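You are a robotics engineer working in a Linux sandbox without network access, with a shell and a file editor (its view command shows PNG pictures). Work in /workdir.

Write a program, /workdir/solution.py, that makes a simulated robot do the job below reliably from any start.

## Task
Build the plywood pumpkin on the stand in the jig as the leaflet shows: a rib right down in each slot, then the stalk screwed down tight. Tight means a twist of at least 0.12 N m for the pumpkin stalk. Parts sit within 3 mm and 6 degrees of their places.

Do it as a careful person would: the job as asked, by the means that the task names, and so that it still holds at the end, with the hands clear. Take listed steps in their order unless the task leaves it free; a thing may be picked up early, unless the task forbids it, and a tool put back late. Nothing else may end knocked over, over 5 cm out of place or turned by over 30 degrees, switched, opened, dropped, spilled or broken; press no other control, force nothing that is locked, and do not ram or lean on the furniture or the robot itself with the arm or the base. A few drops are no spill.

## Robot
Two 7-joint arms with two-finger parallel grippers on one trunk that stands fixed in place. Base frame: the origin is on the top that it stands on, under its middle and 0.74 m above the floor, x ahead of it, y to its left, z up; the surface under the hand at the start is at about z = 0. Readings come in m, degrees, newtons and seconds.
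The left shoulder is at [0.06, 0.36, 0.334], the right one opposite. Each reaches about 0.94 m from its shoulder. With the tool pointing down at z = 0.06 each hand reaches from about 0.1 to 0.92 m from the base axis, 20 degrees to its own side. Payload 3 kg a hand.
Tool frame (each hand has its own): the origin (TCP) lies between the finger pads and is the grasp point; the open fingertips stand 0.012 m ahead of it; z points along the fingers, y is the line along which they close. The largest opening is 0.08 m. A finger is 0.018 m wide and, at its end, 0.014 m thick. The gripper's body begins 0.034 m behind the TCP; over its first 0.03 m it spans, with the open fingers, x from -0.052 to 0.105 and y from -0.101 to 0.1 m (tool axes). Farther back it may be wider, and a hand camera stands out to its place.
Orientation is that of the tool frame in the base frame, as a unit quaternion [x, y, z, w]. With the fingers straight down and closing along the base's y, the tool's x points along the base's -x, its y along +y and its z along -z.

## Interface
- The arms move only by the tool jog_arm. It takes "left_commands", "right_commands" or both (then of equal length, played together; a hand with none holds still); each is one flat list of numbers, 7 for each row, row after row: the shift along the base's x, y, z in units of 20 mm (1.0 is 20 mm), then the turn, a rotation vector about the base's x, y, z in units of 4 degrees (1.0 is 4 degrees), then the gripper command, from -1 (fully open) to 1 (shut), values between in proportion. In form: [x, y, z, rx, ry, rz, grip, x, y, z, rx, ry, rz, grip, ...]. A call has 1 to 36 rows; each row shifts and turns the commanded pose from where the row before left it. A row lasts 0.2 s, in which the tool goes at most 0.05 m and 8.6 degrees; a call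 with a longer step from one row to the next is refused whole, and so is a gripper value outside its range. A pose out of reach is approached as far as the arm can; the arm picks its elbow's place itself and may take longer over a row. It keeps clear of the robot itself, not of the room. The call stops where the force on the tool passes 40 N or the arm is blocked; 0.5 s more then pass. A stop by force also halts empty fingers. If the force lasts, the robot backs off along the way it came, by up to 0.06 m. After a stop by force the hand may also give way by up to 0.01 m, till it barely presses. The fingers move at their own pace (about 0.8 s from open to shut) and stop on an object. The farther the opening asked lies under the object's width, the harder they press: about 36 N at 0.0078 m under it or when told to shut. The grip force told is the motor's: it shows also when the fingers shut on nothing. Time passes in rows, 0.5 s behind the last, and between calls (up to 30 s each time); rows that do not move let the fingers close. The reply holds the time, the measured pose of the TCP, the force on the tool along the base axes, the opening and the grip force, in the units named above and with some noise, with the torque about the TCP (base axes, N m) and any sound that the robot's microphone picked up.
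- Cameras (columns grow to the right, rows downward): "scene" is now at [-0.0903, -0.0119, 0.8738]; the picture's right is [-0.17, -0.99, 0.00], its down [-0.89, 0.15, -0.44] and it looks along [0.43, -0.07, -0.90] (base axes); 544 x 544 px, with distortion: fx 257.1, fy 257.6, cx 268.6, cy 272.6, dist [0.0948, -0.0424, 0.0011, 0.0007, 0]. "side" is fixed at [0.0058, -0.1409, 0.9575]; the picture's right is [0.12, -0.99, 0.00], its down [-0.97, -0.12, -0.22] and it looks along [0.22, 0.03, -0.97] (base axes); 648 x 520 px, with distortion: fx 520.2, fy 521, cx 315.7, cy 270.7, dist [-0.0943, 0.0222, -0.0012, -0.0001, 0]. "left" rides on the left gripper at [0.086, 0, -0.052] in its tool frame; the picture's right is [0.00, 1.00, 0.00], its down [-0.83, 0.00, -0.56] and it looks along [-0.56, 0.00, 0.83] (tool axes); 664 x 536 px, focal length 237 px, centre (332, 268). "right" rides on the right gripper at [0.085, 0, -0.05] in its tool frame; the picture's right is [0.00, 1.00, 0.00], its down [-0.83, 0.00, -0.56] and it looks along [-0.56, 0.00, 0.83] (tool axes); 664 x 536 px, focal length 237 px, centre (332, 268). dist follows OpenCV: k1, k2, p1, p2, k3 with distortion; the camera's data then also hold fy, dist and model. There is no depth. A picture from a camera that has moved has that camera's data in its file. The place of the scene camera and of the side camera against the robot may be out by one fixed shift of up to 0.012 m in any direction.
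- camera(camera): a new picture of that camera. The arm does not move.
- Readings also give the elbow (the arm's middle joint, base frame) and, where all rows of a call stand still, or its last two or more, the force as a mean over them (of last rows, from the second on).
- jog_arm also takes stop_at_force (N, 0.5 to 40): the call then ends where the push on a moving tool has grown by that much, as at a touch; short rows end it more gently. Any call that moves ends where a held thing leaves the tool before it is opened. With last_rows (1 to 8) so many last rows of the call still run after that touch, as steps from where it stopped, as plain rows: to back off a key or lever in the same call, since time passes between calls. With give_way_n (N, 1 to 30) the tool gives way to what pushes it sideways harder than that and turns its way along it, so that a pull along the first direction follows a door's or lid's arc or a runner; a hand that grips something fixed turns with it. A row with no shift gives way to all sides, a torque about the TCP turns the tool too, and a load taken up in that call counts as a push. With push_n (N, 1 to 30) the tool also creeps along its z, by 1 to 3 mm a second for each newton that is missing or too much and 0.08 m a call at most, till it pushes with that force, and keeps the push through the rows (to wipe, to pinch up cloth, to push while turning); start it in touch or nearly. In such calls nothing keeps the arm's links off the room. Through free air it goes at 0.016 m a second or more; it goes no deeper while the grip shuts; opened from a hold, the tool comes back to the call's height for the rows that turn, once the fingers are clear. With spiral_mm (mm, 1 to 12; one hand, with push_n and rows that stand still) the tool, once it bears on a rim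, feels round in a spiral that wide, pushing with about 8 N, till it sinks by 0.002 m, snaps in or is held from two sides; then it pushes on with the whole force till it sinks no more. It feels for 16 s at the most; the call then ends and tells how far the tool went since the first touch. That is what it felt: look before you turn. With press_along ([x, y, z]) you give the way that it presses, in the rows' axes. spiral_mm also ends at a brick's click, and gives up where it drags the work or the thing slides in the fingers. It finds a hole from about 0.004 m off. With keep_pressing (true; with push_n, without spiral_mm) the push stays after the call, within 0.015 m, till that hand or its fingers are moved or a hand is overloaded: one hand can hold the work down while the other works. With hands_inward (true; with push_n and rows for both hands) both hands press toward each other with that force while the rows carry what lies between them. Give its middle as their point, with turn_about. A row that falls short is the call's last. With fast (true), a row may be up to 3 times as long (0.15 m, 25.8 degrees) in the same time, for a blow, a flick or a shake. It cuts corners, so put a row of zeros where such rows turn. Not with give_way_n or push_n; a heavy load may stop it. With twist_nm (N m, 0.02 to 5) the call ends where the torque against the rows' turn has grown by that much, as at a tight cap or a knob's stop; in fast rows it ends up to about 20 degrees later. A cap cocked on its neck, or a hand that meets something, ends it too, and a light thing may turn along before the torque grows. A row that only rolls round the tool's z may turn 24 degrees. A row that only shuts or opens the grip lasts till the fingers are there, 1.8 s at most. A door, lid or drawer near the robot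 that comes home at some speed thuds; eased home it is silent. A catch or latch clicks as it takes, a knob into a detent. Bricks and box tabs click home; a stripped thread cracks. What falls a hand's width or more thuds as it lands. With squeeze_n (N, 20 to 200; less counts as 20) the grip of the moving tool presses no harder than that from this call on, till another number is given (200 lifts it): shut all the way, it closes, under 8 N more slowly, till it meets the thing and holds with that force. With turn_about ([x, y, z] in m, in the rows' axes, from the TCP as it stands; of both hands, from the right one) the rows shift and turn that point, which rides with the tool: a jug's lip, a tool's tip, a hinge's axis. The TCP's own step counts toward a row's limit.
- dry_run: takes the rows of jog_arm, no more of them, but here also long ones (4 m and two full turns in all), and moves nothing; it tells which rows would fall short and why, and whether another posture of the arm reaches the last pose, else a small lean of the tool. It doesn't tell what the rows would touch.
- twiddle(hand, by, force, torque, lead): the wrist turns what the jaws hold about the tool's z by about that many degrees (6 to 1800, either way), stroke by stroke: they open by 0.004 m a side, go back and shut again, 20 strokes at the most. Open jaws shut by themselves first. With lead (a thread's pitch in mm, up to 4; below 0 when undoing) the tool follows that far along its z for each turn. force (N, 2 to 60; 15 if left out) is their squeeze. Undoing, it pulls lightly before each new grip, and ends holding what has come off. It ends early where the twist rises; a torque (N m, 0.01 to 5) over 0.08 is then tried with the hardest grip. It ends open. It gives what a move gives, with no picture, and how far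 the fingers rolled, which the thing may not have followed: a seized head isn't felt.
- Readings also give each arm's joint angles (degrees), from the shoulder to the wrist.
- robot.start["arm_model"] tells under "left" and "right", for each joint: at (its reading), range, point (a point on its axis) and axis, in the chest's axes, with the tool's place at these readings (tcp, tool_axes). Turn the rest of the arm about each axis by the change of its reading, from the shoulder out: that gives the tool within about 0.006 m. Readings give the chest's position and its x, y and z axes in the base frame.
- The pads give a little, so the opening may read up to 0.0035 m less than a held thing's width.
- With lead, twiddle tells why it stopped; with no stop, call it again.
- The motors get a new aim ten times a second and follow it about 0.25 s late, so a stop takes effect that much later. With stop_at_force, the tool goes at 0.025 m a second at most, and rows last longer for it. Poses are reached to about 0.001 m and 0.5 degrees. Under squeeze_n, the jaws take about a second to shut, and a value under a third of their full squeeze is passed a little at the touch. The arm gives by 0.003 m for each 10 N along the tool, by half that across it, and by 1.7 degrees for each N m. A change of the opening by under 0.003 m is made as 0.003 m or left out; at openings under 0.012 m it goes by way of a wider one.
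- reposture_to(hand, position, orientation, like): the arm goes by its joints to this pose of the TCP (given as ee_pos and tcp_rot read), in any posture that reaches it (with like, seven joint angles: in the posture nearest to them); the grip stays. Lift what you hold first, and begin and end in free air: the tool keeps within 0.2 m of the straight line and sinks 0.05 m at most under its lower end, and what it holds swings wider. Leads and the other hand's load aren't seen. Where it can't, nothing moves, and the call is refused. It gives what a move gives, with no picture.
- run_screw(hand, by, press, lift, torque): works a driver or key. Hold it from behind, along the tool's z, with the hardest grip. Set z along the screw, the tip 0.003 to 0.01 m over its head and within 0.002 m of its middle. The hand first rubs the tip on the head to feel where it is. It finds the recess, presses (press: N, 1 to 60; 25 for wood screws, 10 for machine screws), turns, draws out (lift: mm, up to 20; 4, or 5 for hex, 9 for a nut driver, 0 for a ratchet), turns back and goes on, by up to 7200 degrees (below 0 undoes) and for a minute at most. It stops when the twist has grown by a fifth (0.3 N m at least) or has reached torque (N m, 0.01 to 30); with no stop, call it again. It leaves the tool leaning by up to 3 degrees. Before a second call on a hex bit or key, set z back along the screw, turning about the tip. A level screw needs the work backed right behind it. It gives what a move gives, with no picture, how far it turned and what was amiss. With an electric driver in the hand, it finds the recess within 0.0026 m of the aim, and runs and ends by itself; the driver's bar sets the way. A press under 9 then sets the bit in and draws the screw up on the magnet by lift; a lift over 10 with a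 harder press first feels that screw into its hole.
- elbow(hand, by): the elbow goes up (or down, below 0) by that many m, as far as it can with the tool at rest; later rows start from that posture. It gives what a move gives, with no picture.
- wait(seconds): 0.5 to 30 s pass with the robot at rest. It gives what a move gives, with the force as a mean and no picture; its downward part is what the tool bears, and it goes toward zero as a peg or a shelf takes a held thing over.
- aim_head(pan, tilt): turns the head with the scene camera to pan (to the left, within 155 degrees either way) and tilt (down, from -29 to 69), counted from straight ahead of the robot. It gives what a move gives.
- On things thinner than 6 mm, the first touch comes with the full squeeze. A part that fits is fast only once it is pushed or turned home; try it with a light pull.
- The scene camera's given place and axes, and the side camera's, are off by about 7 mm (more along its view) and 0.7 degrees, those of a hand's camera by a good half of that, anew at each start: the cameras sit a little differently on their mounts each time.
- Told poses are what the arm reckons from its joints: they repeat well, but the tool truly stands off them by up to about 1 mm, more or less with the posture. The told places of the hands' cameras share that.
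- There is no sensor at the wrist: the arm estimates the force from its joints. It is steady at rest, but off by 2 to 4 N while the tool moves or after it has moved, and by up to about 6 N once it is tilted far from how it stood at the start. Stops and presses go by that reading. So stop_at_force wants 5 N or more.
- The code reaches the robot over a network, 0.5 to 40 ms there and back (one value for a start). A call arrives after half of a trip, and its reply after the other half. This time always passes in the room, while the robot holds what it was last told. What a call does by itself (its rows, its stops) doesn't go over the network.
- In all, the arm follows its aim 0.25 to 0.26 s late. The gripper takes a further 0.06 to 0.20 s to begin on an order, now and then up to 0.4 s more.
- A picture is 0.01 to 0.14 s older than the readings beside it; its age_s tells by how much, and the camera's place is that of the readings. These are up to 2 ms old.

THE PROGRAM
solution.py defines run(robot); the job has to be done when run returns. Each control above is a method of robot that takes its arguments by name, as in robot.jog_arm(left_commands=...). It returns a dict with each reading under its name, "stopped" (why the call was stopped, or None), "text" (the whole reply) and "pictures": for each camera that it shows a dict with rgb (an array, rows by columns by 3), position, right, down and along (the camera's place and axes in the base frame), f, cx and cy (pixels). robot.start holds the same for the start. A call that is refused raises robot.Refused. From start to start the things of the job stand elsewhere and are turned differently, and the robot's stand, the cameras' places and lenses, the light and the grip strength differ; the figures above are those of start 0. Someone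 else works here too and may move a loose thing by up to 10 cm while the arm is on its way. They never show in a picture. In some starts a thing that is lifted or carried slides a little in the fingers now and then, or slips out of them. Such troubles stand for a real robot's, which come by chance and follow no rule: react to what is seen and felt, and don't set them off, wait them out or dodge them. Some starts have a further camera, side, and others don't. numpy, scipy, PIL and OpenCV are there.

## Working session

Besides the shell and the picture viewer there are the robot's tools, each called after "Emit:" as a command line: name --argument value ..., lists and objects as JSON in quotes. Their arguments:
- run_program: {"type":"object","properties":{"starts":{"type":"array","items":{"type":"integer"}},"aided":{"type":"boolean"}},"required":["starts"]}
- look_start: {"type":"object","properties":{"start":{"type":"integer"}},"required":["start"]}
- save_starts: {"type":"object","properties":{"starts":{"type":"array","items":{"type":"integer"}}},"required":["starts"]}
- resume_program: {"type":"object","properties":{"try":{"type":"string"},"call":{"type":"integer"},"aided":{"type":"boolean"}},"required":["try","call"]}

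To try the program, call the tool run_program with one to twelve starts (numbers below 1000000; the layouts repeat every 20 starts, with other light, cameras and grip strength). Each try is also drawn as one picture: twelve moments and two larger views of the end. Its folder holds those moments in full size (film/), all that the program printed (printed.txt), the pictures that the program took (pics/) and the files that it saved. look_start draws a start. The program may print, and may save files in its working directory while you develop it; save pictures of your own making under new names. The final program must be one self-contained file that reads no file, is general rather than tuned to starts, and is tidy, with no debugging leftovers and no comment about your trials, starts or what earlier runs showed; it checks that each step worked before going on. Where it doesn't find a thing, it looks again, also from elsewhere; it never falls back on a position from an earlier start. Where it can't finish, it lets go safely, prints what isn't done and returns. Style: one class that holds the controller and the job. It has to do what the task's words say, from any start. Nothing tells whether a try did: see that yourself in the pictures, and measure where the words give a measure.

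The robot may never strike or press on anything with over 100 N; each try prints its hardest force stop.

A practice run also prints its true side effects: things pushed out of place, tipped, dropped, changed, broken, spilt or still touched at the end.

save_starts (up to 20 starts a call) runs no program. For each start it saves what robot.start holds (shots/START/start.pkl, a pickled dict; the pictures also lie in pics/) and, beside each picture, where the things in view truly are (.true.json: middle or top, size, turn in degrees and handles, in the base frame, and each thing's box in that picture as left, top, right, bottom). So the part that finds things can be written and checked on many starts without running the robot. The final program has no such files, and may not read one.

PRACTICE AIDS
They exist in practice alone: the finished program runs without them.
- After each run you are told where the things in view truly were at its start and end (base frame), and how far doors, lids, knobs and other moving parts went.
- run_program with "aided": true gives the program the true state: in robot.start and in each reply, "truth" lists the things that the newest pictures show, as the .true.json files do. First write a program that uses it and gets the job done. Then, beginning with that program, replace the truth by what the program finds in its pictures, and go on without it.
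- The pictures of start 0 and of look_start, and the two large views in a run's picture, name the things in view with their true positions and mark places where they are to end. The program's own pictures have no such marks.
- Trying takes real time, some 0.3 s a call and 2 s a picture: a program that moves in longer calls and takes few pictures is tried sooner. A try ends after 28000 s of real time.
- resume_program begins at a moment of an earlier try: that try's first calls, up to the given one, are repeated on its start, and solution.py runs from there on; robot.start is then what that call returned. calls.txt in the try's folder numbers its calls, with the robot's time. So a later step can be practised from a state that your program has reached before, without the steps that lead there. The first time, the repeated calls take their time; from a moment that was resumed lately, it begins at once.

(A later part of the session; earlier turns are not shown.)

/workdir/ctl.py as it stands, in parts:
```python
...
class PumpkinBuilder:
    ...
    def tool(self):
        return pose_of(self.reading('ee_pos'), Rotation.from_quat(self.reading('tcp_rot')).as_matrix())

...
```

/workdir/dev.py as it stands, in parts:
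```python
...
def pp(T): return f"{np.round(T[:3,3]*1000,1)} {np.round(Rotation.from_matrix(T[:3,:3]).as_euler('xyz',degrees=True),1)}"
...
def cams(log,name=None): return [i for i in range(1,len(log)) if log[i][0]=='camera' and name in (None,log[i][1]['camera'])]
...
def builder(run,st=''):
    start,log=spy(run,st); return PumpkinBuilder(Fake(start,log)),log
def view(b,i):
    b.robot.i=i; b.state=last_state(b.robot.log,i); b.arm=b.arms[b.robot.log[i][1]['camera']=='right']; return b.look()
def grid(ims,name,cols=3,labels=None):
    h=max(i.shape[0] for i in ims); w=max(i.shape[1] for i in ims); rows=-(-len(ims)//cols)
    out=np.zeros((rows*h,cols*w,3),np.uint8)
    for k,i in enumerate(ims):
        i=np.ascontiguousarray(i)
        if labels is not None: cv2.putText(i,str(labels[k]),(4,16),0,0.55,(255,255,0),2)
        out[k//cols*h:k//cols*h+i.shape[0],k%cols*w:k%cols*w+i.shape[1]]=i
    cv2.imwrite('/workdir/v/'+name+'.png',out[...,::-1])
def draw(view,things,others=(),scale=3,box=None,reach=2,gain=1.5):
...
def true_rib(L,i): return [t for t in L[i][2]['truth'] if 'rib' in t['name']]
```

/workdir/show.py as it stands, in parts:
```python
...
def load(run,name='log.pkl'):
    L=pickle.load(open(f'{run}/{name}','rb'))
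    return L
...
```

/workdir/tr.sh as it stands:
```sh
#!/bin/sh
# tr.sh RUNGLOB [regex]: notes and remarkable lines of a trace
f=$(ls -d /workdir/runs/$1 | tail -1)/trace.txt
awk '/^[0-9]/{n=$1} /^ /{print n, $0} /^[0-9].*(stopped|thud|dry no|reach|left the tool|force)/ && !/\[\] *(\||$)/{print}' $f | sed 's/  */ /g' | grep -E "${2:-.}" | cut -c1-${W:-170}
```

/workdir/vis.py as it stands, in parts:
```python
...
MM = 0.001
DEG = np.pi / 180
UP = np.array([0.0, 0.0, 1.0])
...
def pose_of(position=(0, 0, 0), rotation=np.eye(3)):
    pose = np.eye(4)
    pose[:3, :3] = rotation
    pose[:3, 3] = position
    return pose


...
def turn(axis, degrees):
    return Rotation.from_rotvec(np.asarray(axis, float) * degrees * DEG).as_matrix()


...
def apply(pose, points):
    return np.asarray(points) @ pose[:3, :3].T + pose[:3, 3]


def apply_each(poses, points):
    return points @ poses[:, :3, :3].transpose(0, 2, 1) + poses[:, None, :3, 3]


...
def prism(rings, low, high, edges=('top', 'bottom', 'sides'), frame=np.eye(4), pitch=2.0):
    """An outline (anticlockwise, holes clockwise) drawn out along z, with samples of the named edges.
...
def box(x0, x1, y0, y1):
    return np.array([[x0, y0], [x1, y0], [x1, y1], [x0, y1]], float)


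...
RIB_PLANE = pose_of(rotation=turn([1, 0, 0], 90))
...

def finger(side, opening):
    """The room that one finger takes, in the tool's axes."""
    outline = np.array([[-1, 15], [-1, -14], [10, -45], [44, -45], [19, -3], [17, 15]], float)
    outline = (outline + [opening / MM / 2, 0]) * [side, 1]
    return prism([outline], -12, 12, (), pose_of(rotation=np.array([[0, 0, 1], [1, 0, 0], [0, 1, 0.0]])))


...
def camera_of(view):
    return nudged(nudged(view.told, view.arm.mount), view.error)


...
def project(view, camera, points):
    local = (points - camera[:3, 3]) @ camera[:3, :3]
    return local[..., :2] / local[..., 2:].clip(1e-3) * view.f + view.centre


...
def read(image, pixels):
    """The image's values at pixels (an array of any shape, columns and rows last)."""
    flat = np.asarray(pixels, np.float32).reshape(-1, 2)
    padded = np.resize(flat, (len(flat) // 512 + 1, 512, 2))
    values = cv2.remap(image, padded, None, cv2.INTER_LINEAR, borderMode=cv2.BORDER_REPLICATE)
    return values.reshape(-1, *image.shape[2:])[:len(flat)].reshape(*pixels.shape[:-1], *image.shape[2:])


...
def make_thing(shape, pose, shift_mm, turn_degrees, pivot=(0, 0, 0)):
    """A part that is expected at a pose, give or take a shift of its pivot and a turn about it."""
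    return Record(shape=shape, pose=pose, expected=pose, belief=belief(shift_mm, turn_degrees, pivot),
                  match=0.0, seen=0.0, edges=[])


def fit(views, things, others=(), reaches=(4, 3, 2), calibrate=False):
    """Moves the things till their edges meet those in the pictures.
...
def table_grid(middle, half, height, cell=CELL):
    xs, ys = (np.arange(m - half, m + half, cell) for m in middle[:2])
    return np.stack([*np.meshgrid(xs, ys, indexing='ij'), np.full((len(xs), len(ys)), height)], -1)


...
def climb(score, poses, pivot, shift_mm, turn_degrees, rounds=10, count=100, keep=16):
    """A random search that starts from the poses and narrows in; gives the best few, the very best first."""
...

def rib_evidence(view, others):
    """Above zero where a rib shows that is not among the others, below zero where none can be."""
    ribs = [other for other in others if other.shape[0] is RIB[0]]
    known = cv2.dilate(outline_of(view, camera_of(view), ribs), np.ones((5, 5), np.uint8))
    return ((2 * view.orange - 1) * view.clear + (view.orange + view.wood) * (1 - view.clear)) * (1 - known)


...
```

```bash
cd /workdir && cat > t19.py <<'E'
from dev import *
b,L=builder('013','start4')
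for i in range(190,206):
    n,k,r=L[i]
    if n=='reposture_to':
        print(i,np.round(k['like']),np.round(k['position'],2),'->',r['right_joint angles'],r['right_elbow'],r['right_ee_pos'],[l for l in r['text'].split('\n') if not l.startswith(('left','right_','t:','chest','head','truth'))])
ims=[draw(view(b,i),[],box=(130,120,530,445),scale=1.3) for i in (134,137,140) if L[i][0]=='camera']
grid(ims,'a',3)
print(b.robot.start['arm_model']['right'])
E
python t19.py; cat runs/013*/printed.txt | tail -20; grep -n "reposture" runs/013*/calls.txt | wc -l
```

```text
193 [  33.  -18.    0.  153.   54.   61. -128.] [0.31 0.06 0.26] -> [-5.8, -35.0, -0.4, 94.3, -0.1, 120.9, -6.3] [-0.0532, -0.349, 0.64] [0.3195, -0.3902, 0.6999] []
198 [ 19. -19.  20. 162. -62. -19. -37.] [ 0.27 -0.07  0.38] -> [17.2, -43.4, -8.3, 120.0, -16.1, 90.5, -24.6] [-0.087, -0.418, 0.62] [0.399, -0.3799, 0.6061] ['the right forearm leant on something, up to 135 N', 'hardest press of base, trunk or arm so far: 64 N', 'stops so far: 1', 'stopped (right hand): the arm was blocked (forearm on something outside); the commanded pose is now the measured one']
199 [ 51. -19.   0. 169. -11. -14. -82.] [ 0.27 -0.07  0.38] -> [16.8, -44.2, -7.4, 123.3, -16.4, 86.1, -28.4] [-0.091, -0.417, 0.6181] [0.4071, -0.3718, 0.5937] ['the right forearm leant on something, up to 63 N', 'hardest press of base, trunk or arm so far: 64 N', 'stops so far: 2', 'stopped (right hand): the arm was blocked (forearm on something outside); the commanded pose is now the measured one']
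200 [  95.  -20.  -25.  161.   64.  -19. -147.] [ 0.27 -0.07  0.38] -> [29.3, -55.1, 13.1, 154.0, 22.5, 49.5, -85.7] [-0.1352, -0.4479, 0.581] [0.3143, -0.0884, 0.4674] ['the right forearm leant on something, up to 31 N', 'hardest press of base, trunk or arm so far: 64 N', 'stops so far: 3', 'stopped (right hand): the arm was blocked (forearm on something outside); the commanded pose is now the measured one']
203 [ -7. -35.   0.  94.  -0. 121.  -7.] [ 0.32 -0.39  0.7 ] -> [-6.5, -35.1, 0.0, 94.4, -0.1, 120.8, -6.5] [-0.054, -0.347, 0.6401] [0.3194, -0.3905, 0.7002] ['the right forearm leant on something, up to 21 N', 'hardest press of base, trunk or arm so far: 64 N', 'stops so far: 4']
{'at': [-6.76, -19.28, 1.66, 142.74, 0.67, 56.55, -5.45], 'range': [[-164.0, 164.0], [-99.0, 99.0], [-164.0, 164.0], [6.0, 174.0], [-164.0, 164.0], [-33.0, 179.0], [-209.0, 119.0]], 'point': [[0.06, -0.36, 0.0], [0.06, -0.36, 0.0], [-0.0436, -0.3477, 0.2983], [0.0339, -0.3545, 0.3255], [0.3982, -0.389, 0.1826], [0.3982, -0.389, 0.1826], [0.4857, -0.3975, 0.0756]], 'axis': [[0.0, 0.0, 1.0], [0.1177, 0.993, 0.0], [-0.3279, 0.0389, 0.9439], [0.0905, 0.9959, -0.0096], [0.8304, -0.0807, -0.5513], [0.0969, 0.9953, 0.0001], [-0.0002, 0.0002, -1.0]], 'slides': [False, False, False, False, False, False, False], 'tcp': [0.4857, -0.3975, -0.0244], 'tool_axes': [[-1.0, 0.0018, 0.0002], [0.0018, 1.0, 0.0002], [-0.0002, 0.0002, -1.0]]}
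Stopped: a rib cannot be gripped where it lies
Not done: 2 slots are without a rib; the stalk is not screwed down tight.
['BACKOFF', 'SLID tcp', 'LAYDOWN', 'FOUND [566']
44
```

```bash
cd /workdir && W=200 ./tr.sh '013*' | sed -n 1,100p
```

```text
47 survey 10 [ 2.3 -4.3 -4.4] [-0.2 -0.1 0.1] [ 365. -135. 0.] [0. 0. 0.1] [0.93, 0.95, 0.94, 0.96, 0.95, 0.96, 0.96] [ 184.8 -216.7 -0.3] [-0. -0.1 -9.5]
76 survey [-0.3 -3.2 8.4] [ 0.3 -0. -0.2] [ 365. -135.3 0. ] [ 0. 0. -0.2] 0.92
80 plan right 23.1 hold [ 49. 0. 114.] [180. 7. 180.] 0.024 lean 7 [49.7, 6.4, 2.8, 139.7, 8.2, 28.8, -44.7]
81 pre [-0.6 -0.2 0.1] [ 0.2 0. -0.1] 0.92
86 grip [-0.1 -0.2 -0.2] [-0.1 -0.1 0.1] 0.95 0.89
88 held [([[-0.0, -0.1, 0.0], [-0.0, -0.0, 0.0]], 0.9, 0.69), ([[-0.6, -0.1, 0.2], [-0.3, -0.0, 0.2]], 0.91, 0.92)]
88 carry by travel
94 held [([[-0.0, 0.0, 0.0], [-0.0, 0.0, 0.0]], 0.89, 0.8), ([[0.8, 0.1, 0.3], [0.2, 0.1, 0.1]], 0.85, 0.8)]
94 stand [ 0.2 0.3 -0. ] [ 0.1 -0. 0.1] 0.86 391
95 jogr t114.3 [ 408. -110.9 114.1] w0.0082 F[1.2, -0.3, 0.3] ['stop_at_force'] ['row 15 : the force on the tool changed by as much as was ask'] | rib [ 5 1 47] z[0.009, 0.125] y30.0 t0
95 gap -0.3 [[0.2, -0.4], [0.2, -0.3]]
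98 stand [-0.4 0. 0. ] [0. 0. 0.] 0.89 434
98 check 30 [ 0.5 0. -0.8] 0.9 55
103 plan right 15.6 hold [ 59. 0. 101.] [180. 0. 180.] 0.024 lean 0 [45.3, 6.5, 14.6, 140.5, -3.5, 33.3, -27.3]
104 pre [-0.6 -0.6 0.1] [-0. 0.1 -0.1] 0.91
109 grip [-0.1 0.5 -0.1] [-0.1 0. -0.2] 0.9 0.89
111 held [([[0.0, -0.0, -0.0], [-0.0, 0.0, -0.0]], 0.92, 0.89), ([[0.1, -0.0, -0.2], [0.1, -0.0, -0.2]], 0.92, 0.89)]
111 carry 1
114 held [([[0.0, 0.1, 0.0], [0.0, -0.0, 0.0]], 0.87, 0.8), ([[0.4, 0.1, 0.0], [0.0, -0.0, -0.0]], 0.87, 0.8)]
114 stand [-0.1 -0. -0.1] [-0. 0. -0.1] 0.92 333
115 jogr t136.6 [365.2 -76. 101.9] w0.0082 F[0.0, -1.2, 0.8] ['stop_at_force'] ['row 15 : the force on the tool changed by as much as was ask'] | rib [ 9 0 35] z[0.009, 0.125] y90.0 t0
115 gap -0.2 [[0.3, -0.3], [-0.0, 0.0]]
118 stand [-0.2 0.3 -0.1] [0.1 0. 0.1] 0.93 427
118 check 90 [0.2 0. 0.2] 0.83 60
126 plan left 28.9 hold [ 59. 0. 101.] [180. 0. 180.] 0.024 lean 0 [54.9, 45.6, 21.3, 79.5, -17.7, 58.2, -10.0]
127 pre [-0.2 0.3 0.1] [ 0.1 0.1 -0. ] 0.89
132 grip [-0.4 0.5 0.3] [-0. 0.1 -0.1] 0.96 0.89
134 held [([[-0.0, -0.1, 0.0], [-0.0, 0.0, 0.0]], 0.94, 0.89), ([[-0.2, -0.1, 0.1], [-0.1, 0.0, 0.1]], 0.94, 0.89)]
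134 carry 1
137 held [([[0.0, 0.2, 0.0], [0.0, 0.1, 0.0]], 0.12, 0.0), ([[0.1, -1.2, -0.0], [0.1, -0.8, -0.0]], 0.34, 0.2)]
137 BACKOFF
140 held [([[-0.0, -0.0, -0.0], [-0.0, 0.1, -0.0]], 0.22, 0.44), ([[-0.1, -0.8, -0.2], [-0.1, -0.8, -0.2]], 0.41, 0.44)]
140 SLID tcp [79. 1. 54.6] [-9.6 -1.5 33.2] [-0.8 -9.7 -0.4] 0.49 0.67
140 LAYDOWN
145 put down [593.5 124. -11.3] [-31.3 -8.2 64.6] lean 30 20.7
146 jogl t179.6 [597.4 201.3 40.8] w0.0 F[1.0, 1.2, 1.6] ['stop_at_force'] ['row 10 : the held thing left the tool; the commanded pose is'] | rib [-15 21 31] z[0.0, 0.008] y11.0 t90
166 check 150 [-0.3 -0.4 0.4] 0.12 226
166 check 330 [-0.1 -0. 0.1] 0.28 174
166 check 270 [-0. 0. 0.1] 0.4 52
166 check 210 [-0.1 0. -0.9] 0.1 72
166 spot [0.611 0.212 0.015] ('[566.7 141.4 3.4] [-89.8 -0.1 10.8]', 0.85)
178 FOUND [566.4 141.5 3.8] [-90.1 -0.3 10.7] [0.61 0.222 0.004] 0.93 0.99
178 loose plans 14 [17.4 18.3 19.3 19.8]
182 plan left 17.4 hold [72. -9. 57.5] [ 90. 78. 180.] 0.044 lean 0 [30.4, 31.5, -15.0, 119.2, 14.7, 30.5, 93.9]
183 pre ('[ 0.2 -1.1 -1.2] [-0.2 -0.2 0.3]', 0.88)
189 edge held ('[ 3.8 -0. -4.2] [ 0.1 -3.2 0.5]', 0.81)
196 edge held ('[0.1 0.2 0. ] [ 0. -0.1 -0. ]', 0.83)
196 meet left [384.9 66. 201.5] [-45.9 -9.7 155.4] 18.2 taker [ 49. 0. 114.] [180. -14. 180.]
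198 repr t230.4 [ 399. -379.9 606.1] w0.0241 F[0.8, 0.2, -0.9] ['hand', 'position', 'like', 'orientation'] ['the right forearm leant on something, up to 135 N', 'hardest press of base, trunk or arm so
199 repr t232.3 [ 407.1 -371.8 593.7] w0.0241 F[-0.4, -1.2, -0.2] ['hand', 'position', 'like', 'orientation'] ['the right forearm leant on something, up to 63 N', 'hardest press of base, trunk or arm 
200 repr t234.5 [314.3 -88.4 467.4] w0.0241 F[0.6, -1.1, 0.1] ['hand', 'position', 'like', 'orientation'] ['the right forearm leant on something, up to 31 N', 'hardest press of base, trunk or arm so f
209 edge held ('[-0.1 0. 0.1] [ 0. 0.1 -0. ]', 0.79)
209 meet left [439.5 98.6 201.3] [ -45.8 -9.4 -169.8] 18.6 taker [ 49. 0. 114.] [180. -14. 180.]
216 jogr t249.3 [419.1 7.9 292.1] w0.0241 F[0.4, -0.9, 0.0] ['stop_at_force'] ['hardest press of base, trunk or arm so far: 64 N', 'stops so far: 4'] | rib [-12 0 51] z[0.207, 0.305] y-170.0 t47
217 jogr t250.4 [419.1 11.9 287.2] w0.0241 F[0.1, -0.9, 1.0] ['stop_at_force'] ['hardest press of base, trunk or arm so far: 64 N', 'stops so far: 4'] | rib [-12 -1 45] z[0.207, 0.305] y-170.0 t47
224 held [([[-0.0, 0.3, -0.0], [-0.0, 0.5, -0.0]], 0.82, 0.89), ([[-0.4, 0.3, -0.5], [-0.0, 0.5, -0.4]], 0.86, 0.89)]
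224 carry 2
227 held [([[-0.0, -0.0, 0.0], [-0.0, -0.0, 0.0]], 0.86, 0.6), ([[-0.3, -0.0, 0.3], [-0.4, -0.0, 0.2]], 0.88, 0.8)]
227 stand [ 0.1 -0.3 0.4] [-0. -0. -0.1] 0.89 385
228 jogr t265.1 [ 322.2 -110.8 113.2] w0.0082 F[0.7, -1.3, 0.8] ['stop_at_force'] ['hardest press of base, trunk or arm so far: 64 N', 'stops so far: 4', 'row 16 : the force on the tool changed by as 
228 gap -0.9 [[0.2, 0.1], [0.2, 0.4]]
231 stand [-0. -0.1 -0.4] [-0. -0. 0.] 0.9 424
231 check 150 [0.2 0. 0.4] 0.83 61
239 plan left 23.9 hold [ 49. 0. 114.] [180. 7. 180.] 0.024 lean 7 [47.5, 43.1, 22.5, 84.4, -16.0, 49.5, -16.6]
240 pre [-0.2 0.3 0.1] [-0. 0.1 -0.1] 0.96
242 jogl t281.6 [ 364.8 -319.2 118.3] w0.0235 F[1.4, 0.4, 0.6] ['stop_at_force'] ['hardest press of base, trunk or arm so far: 64 N', 'stops so far: 4'] | rib [ 4 0 51] z[0.009, 0.125] y-90.0 t0
243 jogl t282.8 [ 365.8 -319.7 113.9] w0.0235 F[1.2, 0.4, 0.2] ['stop_at_force'] ['hardest press of base, trunk or arm so far: 64 N', 'stops so far: 4'] | rib [ 4 -1 47] z[0.009, 0.125] y-90.0 t0
245 grip [-0.1 0.1 0.5] [-0.1 0.1 0.1] 0.95 0.92
247 held [([[-0.0, 0.1, 0.0], [-0.0, 0.0, 0.0]], 0.89, 0.47), ([[-1.4, 0.1, 0.6], [-0.9, 0.1, 0.7]], 0.95, 0.94)]
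247 carry 1
250 held [([[0.0, 0.2, 0.0], [0.0, 0.0, 0.0]], 0.9, 0.89), ([[0.7, 0.2, -0.1], [0.4, -0.0, -0.2]], 0.91, 0.89)]
250 stand [-0.1 0.1 -0. ] [-0.1 -0. 0.3] 0.9 318
251 jogl t291.7 [ 408. -159.4 113.9] w0.0082 F[1.4, 0.8, 0.6] ['stop_at_force'] ['hardest press of base, trunk or arm so far: 64 N', 'stops so far: 4', 'row 16 : the force on the tool changed by as mu
251 gap 0.8 [[0.1, 0.4], [0.3, 0.5]]
254 stand [0.5 0. 0.3] [-0.1 0. -0. ] 0.81 347
254 check 330 [ 0.3 -0. -0. ] 0.88 57
```

View /workdir/v/a.png

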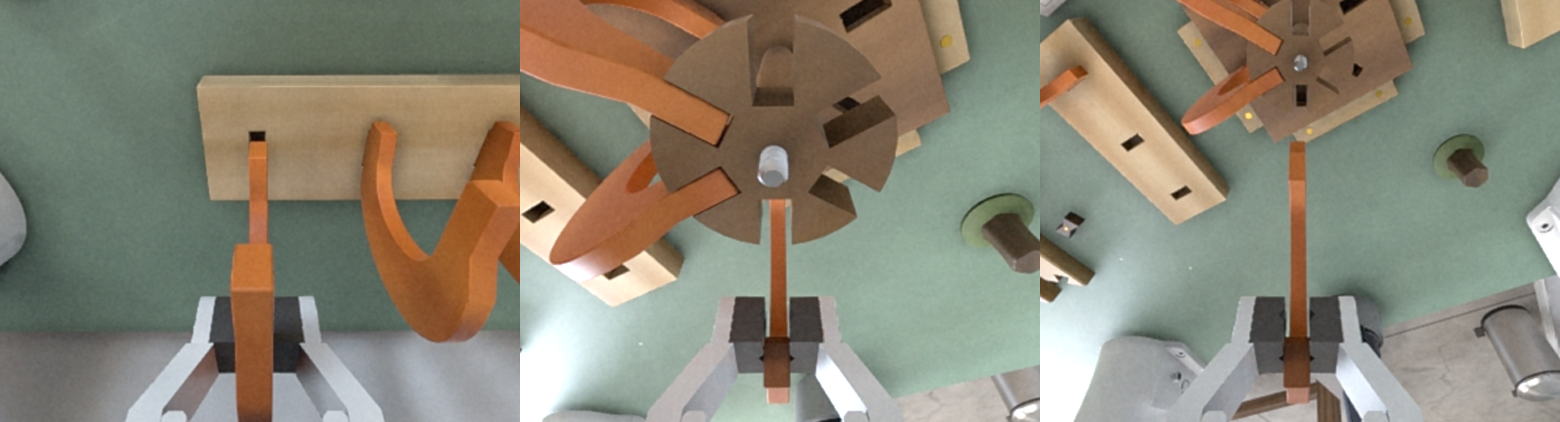

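View /workdir/runs/013_start4/film.png

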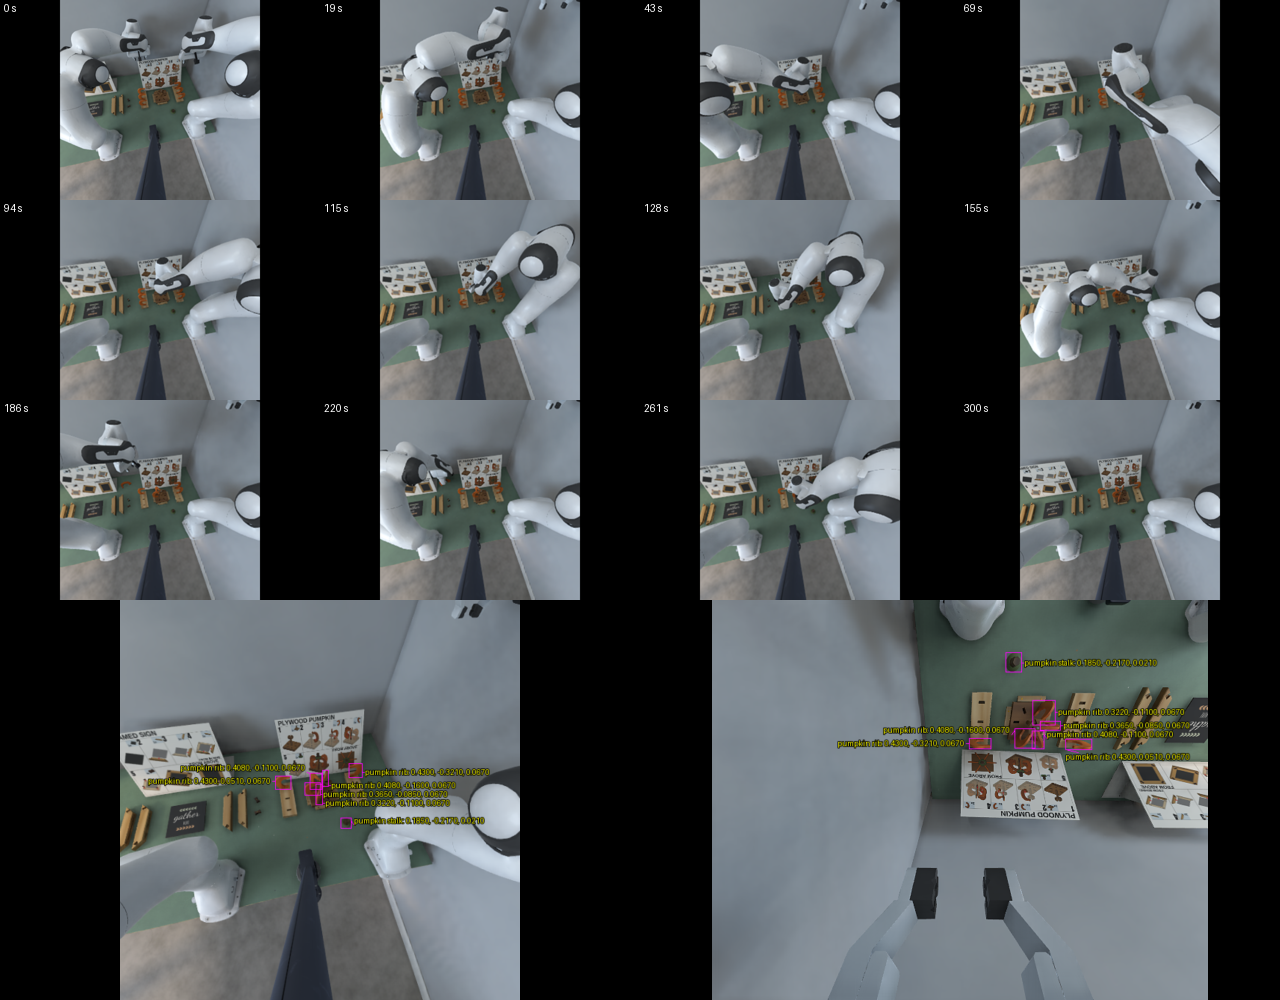

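```bash
cd /workdir
python - <<'E'
import json,glob
for s in range(20):
    T={}
    for f in glob.glob(f'shots/{s}/pics/*.true.json'):
        d=json.load(open(f))
        for t in (d if isinstance(d,list) else d.get('things',d)): T[t['name']]=t
    l=T['pumpkin leaflet']; st=T['slotted oak stand']
    print(s,l['centre'],l['size'],l['yaw'],l['tilt'],'stand',st['centre'][:2],st['yaw'],'foot',round(l['centre'][0]-l['size'][1]/2-st['centre'][0],3),T.get('pumpkin stalk',{}).get('centre'))
E
cat > t20.py <<'E'
from dev import *
b,L=builder('013','start4')
C=cams(L)[:10]
ims=[draw(view(b,i),[],scale=1) for i in C[:9]]
grid([cv2.resize(i,None,fx=.75,fy=.75) for i in ims],'a',3,C)
E
python t20.py
```

```text
0 [0.59, -0.081, 0.133] [0.42, 0.193, 0.265] -85.0 0 stand [0.365, -0.135] -90.0 foot 0.128 [0.17, -0.247, 0.021]
1 [0.615, -0.135, 0.133] [0.42, 0.193, 0.265] -90.0 0 stand [0.365, -0.135] -90.0 foot 0.153 [0.187, -0.118, 0.021]
2 [0.589, -0.212, 0.133] [0.42, 0.193, 0.265] -86.0 0 stand [0.365, -0.135] -90.0 foot 0.127 [0.176, -0.257, 0.021]
3 [0.59, -0.116, 0.133] [0.42, 0.193, 0.265] -85.0 0 stand [0.365, -0.135] -90.0 foot 0.128 [0.126, -0.123, 0.021]
4 [0.571, -0.176, 0.133] [0.42, 0.193, 0.265] -90.0 0 stand [0.365, -0.135] -90.0 foot 0.109 [0.185, -0.217, 0.021]
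5 [0.584, -0.048, 0.133] [0.42, 0.193, 0.265] -83.0 0 stand [0.365, -0.135] -90.0 foot 0.122 [0.19, -0.218, 0.021]
6 [0.606, -0.033, 0.133] [0.42, 0.193, 0.265] -92.0 0 stand [0.365, -0.135] -90.0 foot 0.144 [0.17, -0.118, 0.021]
7 [0.587, -0.122, 0.133] [0.42, 0.193, 0.265] -95.0 0 stand [0.365, -0.135] -90.0 foot 0.125 [0.169, -0.174, 0.021]
8 [0.542, -0.126, 0.133] [0.42, 0.193, 0.265] -86.0 0 stand [0.315, -0.135] -90.0 foot 0.131 [0.067, -0.179, 0.021]
9 [0.569, -0.096, 0.133] [0.42, 0.193, 0.265] -88.0 0 stand [0.365, -0.135] -90.0 foot 0.107 [0.173, -0.221, 0.021]
10 [0.598, -0.212, 0.133] [0.42, 0.193, 0.265] -97.0 0 stand [0.365, -0.135] -90.0 foot 0.136 [0.239, -0.207, 0.021]
11 [0.587, -0.071, 0.133] [0.42, 0.193, 0.265] -85.0 0 stand [0.365, -0.135] -90.0 foot 0.125 [0.141, -0.166, 0.021]
12 [0.594, -0.03, 0.133] [0.42, 0.193, 0.265] -87.0 0 stand [0.365, -0.135] -90.0 foot 0.132 [0.181, -0.117, 0.021]
13 [0.526, -0.142, 0.133] [0.42, 0.193, 0.265] -93.0 0 stand [0.315, -0.135] -90.0 foot 0.114 [0.163, -0.212, 0.021]
14 [0.583, -0.149, 0.133] [0.42, 0.193, 0.265] -97.0 0 stand [0.365, -0.135] -90.0 foot 0.121 [0.229, -0.311, 0.021]
15 [0.595, -0.029, 0.133] [0.42, 0.193, 0.265] -95.0 0 stand [0.365, -0.135] -90.0 foot 0.133 [0.142, -0.16, 0.021]
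16 [0.584, -0.225, 0.133] [0.42, 0.193, 0.265] -100.0 0 stand [0.365, -0.135] -90.0 foot 0.122 [0.229, -0.23, 0.021]
17 [0.596, -0.058, 0.133] [0.42, 0.193, 0.265] -88.0 0 stand [0.365, -0.135] -90.0 foot 0.134 [0.15, -0.217, 0.021]
18 [0.572, -0.111, 0.133] [0.42, 0.193, 0.265] -94.0 0 stand [0.365, -0.135] -90.0 foot 0.11 [0.181, -0.259, 0.021]
19 [0.585, -0.246, 0.133] [0.42, 0.193, 0.265] -82.0 0 stand [0.365, -0.185] -90.0 foot 0.123 [0.136, -0.257, 0.021]
```

View /workdir/v/a.png

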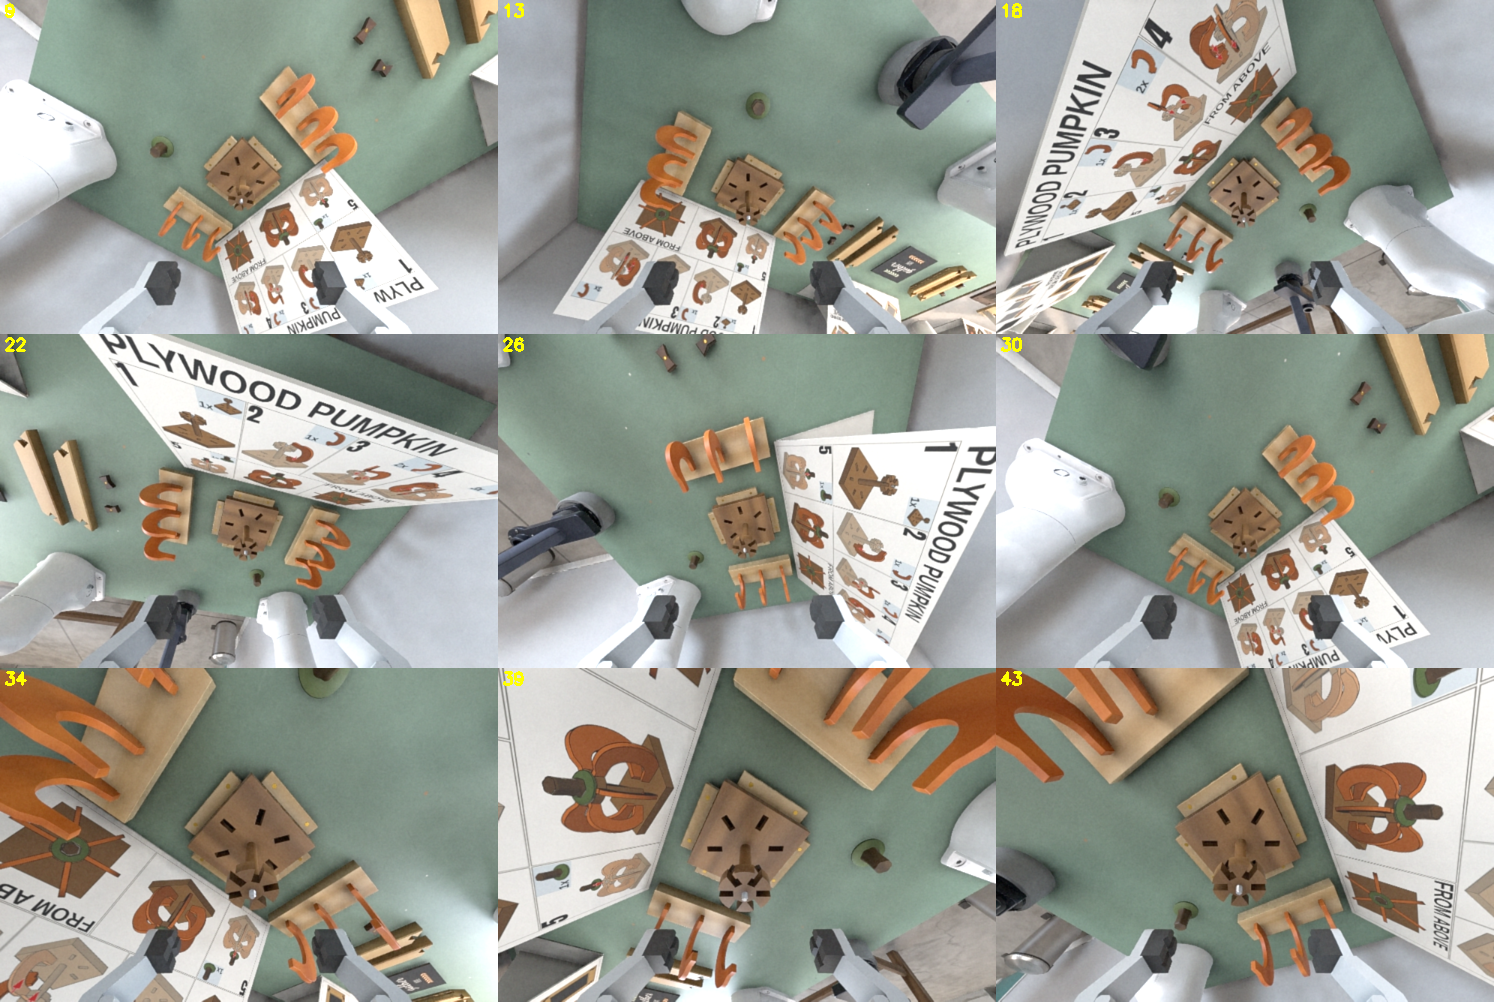

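```bash
cd /workdir && cat > t21.py <<'E'
from dev import *
b,L=builder('013','start4')
C=cams(L)[:10]
V=[view(b,i) for i in C]
b.arms[0].mount=np.r_[np.array([2.3,-4.3,-4.4])*MM,np.array([-.2,-.1,.1])*DEG]
res=[]
for slope in (60,64,68,70,72):
    ln=265/np.sin(slope*DEG)
    shape=[prism([box(0,ln,-210,210)],-3,0,['top'],pitch=8)]
    t=make_thing(shape,pose_of([0.476,-0.176,0.001],turn([0,1,0],-slope)),5,2)
    fit(V,[t],reaches=(8,6,4,3,2))
    print(slope,pp(t.pose),round(t.match,2),np.round(apply(t.pose,[[ln*MM,0,0]]),4)); res.append(t)
t=max(res,key=lambda t:t.match)
grid([cv2.resize(draw(v,[t],scale=1,box=(0,0,664,445)),None,fx=.75,fy=.75) for v in V[:6]],'a',3)
v=V[4]; l=np.log(v.rgb+8)-v.arm.white
for p in [(600,300),(560,170),(640,400),(30,420),(380,400)]: print(p,np.round(l[p[1],p[0]],2))
E
python t21.py
```

```text
60 [ 475.6 -177.1    4.3] [  0.1 -60.2   0.4] 0.88 [[ 0.6277 -0.1761  0.2698]]
64 [ 475.8 -177.2    3.7] [  0.  -63.    0.4] 0.6 [[ 0.6097 -0.1762  0.2664]]
68 [ 475.7 -177.4    4. ] [  0.3 -68.1   0.1] 0.55 [[ 0.5821 -0.1772  0.2692]]
70 [ 475.7 -177.6    4. ] [  0.4 -69.9   0. ] 0.56 [[ 0.5727 -0.1775  0.2688]]
72 [ 475.7 -177.8    4. ] [  0.5 -71.7  -0.1] 0.56 [[ 0.563  -0.1778  0.2686]]
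(600, 300) [-1.42 -1.47 -1.49]
(560, 170) [ 0.01 -0.02 -0.08]
(640, 400) [-0.4  -0.39 -0.39]
(30, 420) [-0.24 -0.26 -0.26]
(380, 400) [-0.38 -0.36 -0.35]
```

View /workdir/v/a.png

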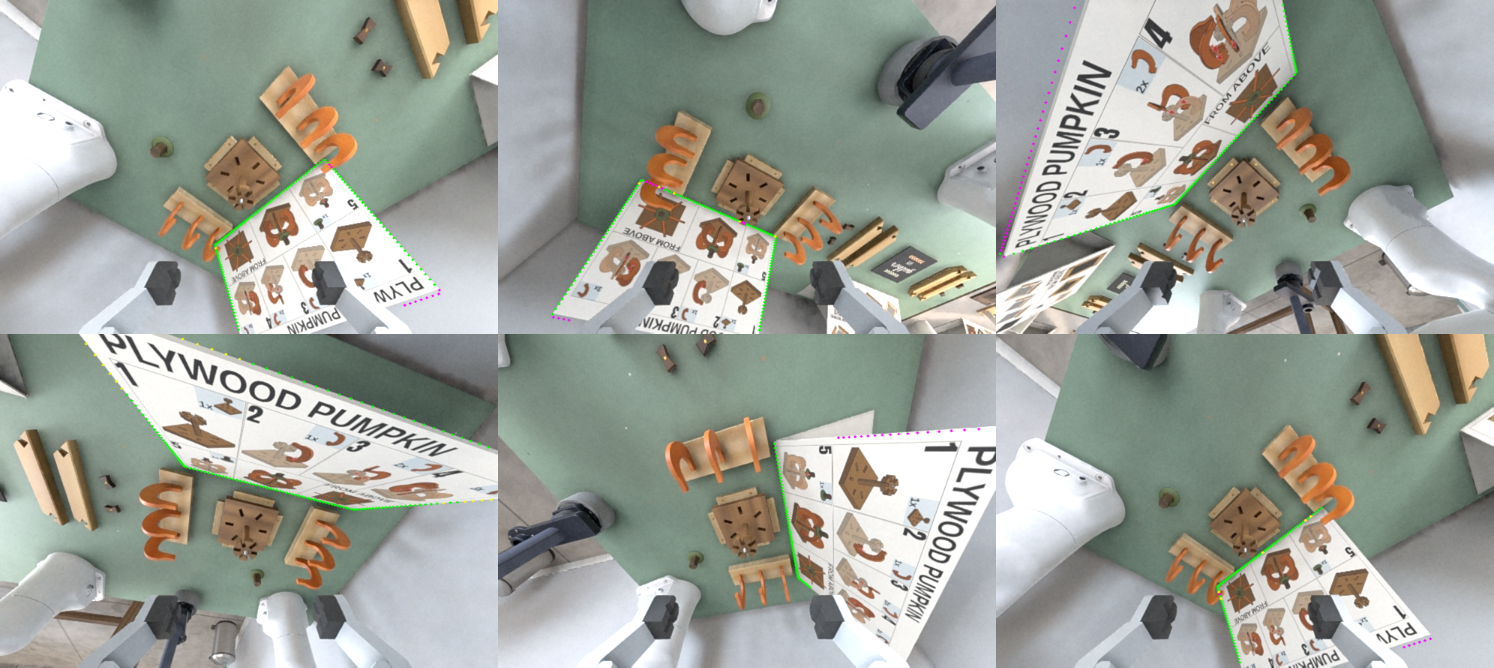

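```bash
cd /workdir && python - <<'E'
s=open('vis.py').read()
s=s.replace('''def finger(side, opening):''','''LEAFLET_FACE = pose_of([0, 0, 4 * MM], turn([0, 1, 0], -60))
LEAFLET = [prism([box(0, 300, -210, 210)], -4, 0, ['top'], LEAFLET_FACE, pitch=8),
           prism([[[4, 0], [193, 0], [151, 255]]], -208, 208, [], RIB_PLANE)]


def finger(side, opening):''')
s=s.replace('''def rib_evidence(view, others):''','''def find_leaflet(views, middle, others):
    """The leaflet that faces the robot from behind the middle: a board with a light border. None if there is none."""
    rim = LEAFLET[0].samples[::2]
    inner, outer = rim[:, 0] - 0.004 * rim[:, 2], rim[:, 0] + 0.008 * rim[:, 2]
    maps = [(view, camera_of(view), cv2.GaussianBlur(view.light - view.table, (0, 0), 1.5)) for view in views]

    def score(poses):
        total = 0
        for view, camera, image in maps:
            within, beyond = (project(view, camera, apply_each(poses, points)) for points in (inner, outer))
            total += ((read(image, within) - read(image, beyond)) * read(view.clear, within)).clip(-1, 1).mean(1)
        return total

    starts = [pose_of(place, turn(UP, yaw)) for yaw in range(-18, 19, 6)
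              for place in table_grid(middle + [0.2, 0, 0], 0.2, 0, 0.01).reshape(-1, 3)]
    leaflet = make_thing(LEAFLET, climb(score, starts, [0, 0, 0], [4, 10, 0], [0, 0, 2], count=400, keep=40)[0],
                         [8, 8, 1], [0.3, 1, 3])
    fit(views, [leaflet], others, reaches=(6, 4, 3, 2))
    return leaflet if leaflet.match > 0.5 else None


def rib_evidence(view, others):''')
open('vis.py','w').write(s)
E
cat > t22.py <<'E'
from dev import *
for run,st in (('013','start4'),('011','start2'),('011','start3'),('011','start8'),('009','start1'),('009','start19')):
    b,L=builder(run,st)
    C=cams(L,'left')[:6]
    V=[view(b,i) for i in C]
    stand=[t for t in L[C[0]][2]['truth'] if 'stand' in t['name']][0]; lf=[t for i in C for t in L[i][2]['truth'] if 'pumpkin leaflet' in t['name']][0]
    t0=time.time(); t=find_leaflet(V,np.array(stand['centre'])*[1,1,0],[])
    print(run,st,t and (np.round(apply(t.pose,[0.0965,0,0]),4),pp(t.pose),round(t.match,2)),lf['centre'],lf['yaw'],round(time.time()-t0,1))
E
python t22.py
cat > t23.py <<'E'
from dev import *
b,L=builder('013','start4')
for i in (134,137,140):
    v=view(b,i); p=v.tool[:3,3]
    t=min(true_rib(L,i),key=lambda t:np.linalg.norm(np.array(t['centre'])-p)); print(i,t,pp(v.tool))
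E
python t23.py
```

```text
013 start4 (array([ 0.5691, -0.1735,  0.0016]), '[ 472.6 -174.     1.4] [-0.2 -0.1  0.3]', 0.55) [0.571, -0.176, 0.133] -90.0 1.4
011 start2 None [0.589, -0.212, 0.133] -86.0 1.3
011 start3 None [0.59, -0.116, 0.133] -85.0 1.2
011 start8 None [0.542, -0.126, 0.133] -86.0 1.4
009 start1 None [0.615, -0.135, 0.133] -90.0 1.2
009 start19 None [0.585, -0.246, 0.133] -82.0 1.3
134 {'name': 'pumpkin rib', 'centre': [0.301, -0.32, 0.092], 'size': [0.076, 0.008, 0.116], 'yaw': -90.0, 'tilt': 0, 'foot_top_z': [0.035, 0.15]} [ 301.2 -329.9  125.6] [179.8  -0.1  90. ]
137 {'name': 'pumpkin rib', 'centre': [0.3, -0.097, 0.075], 'size': [0.076, 0.008, 0.116], 'yaw': 150.0, 'tilt': 27, 'foot_top_z': [0.007, 0.144]} [ 314.6 -104.6  126.1] [179.8  -0.1 -29.8]
140 {'name': 'pumpkin rib', 'centre': [0.3, -0.096, 0.179], 'size': [0.076, 0.008, 0.116], 'yaw': 150.0, 'tilt': 27, 'foot_top_z': [0.111, 0.248]} [ 315.1 -104.2  230. ] [179.8  -0.  -29.6]
```

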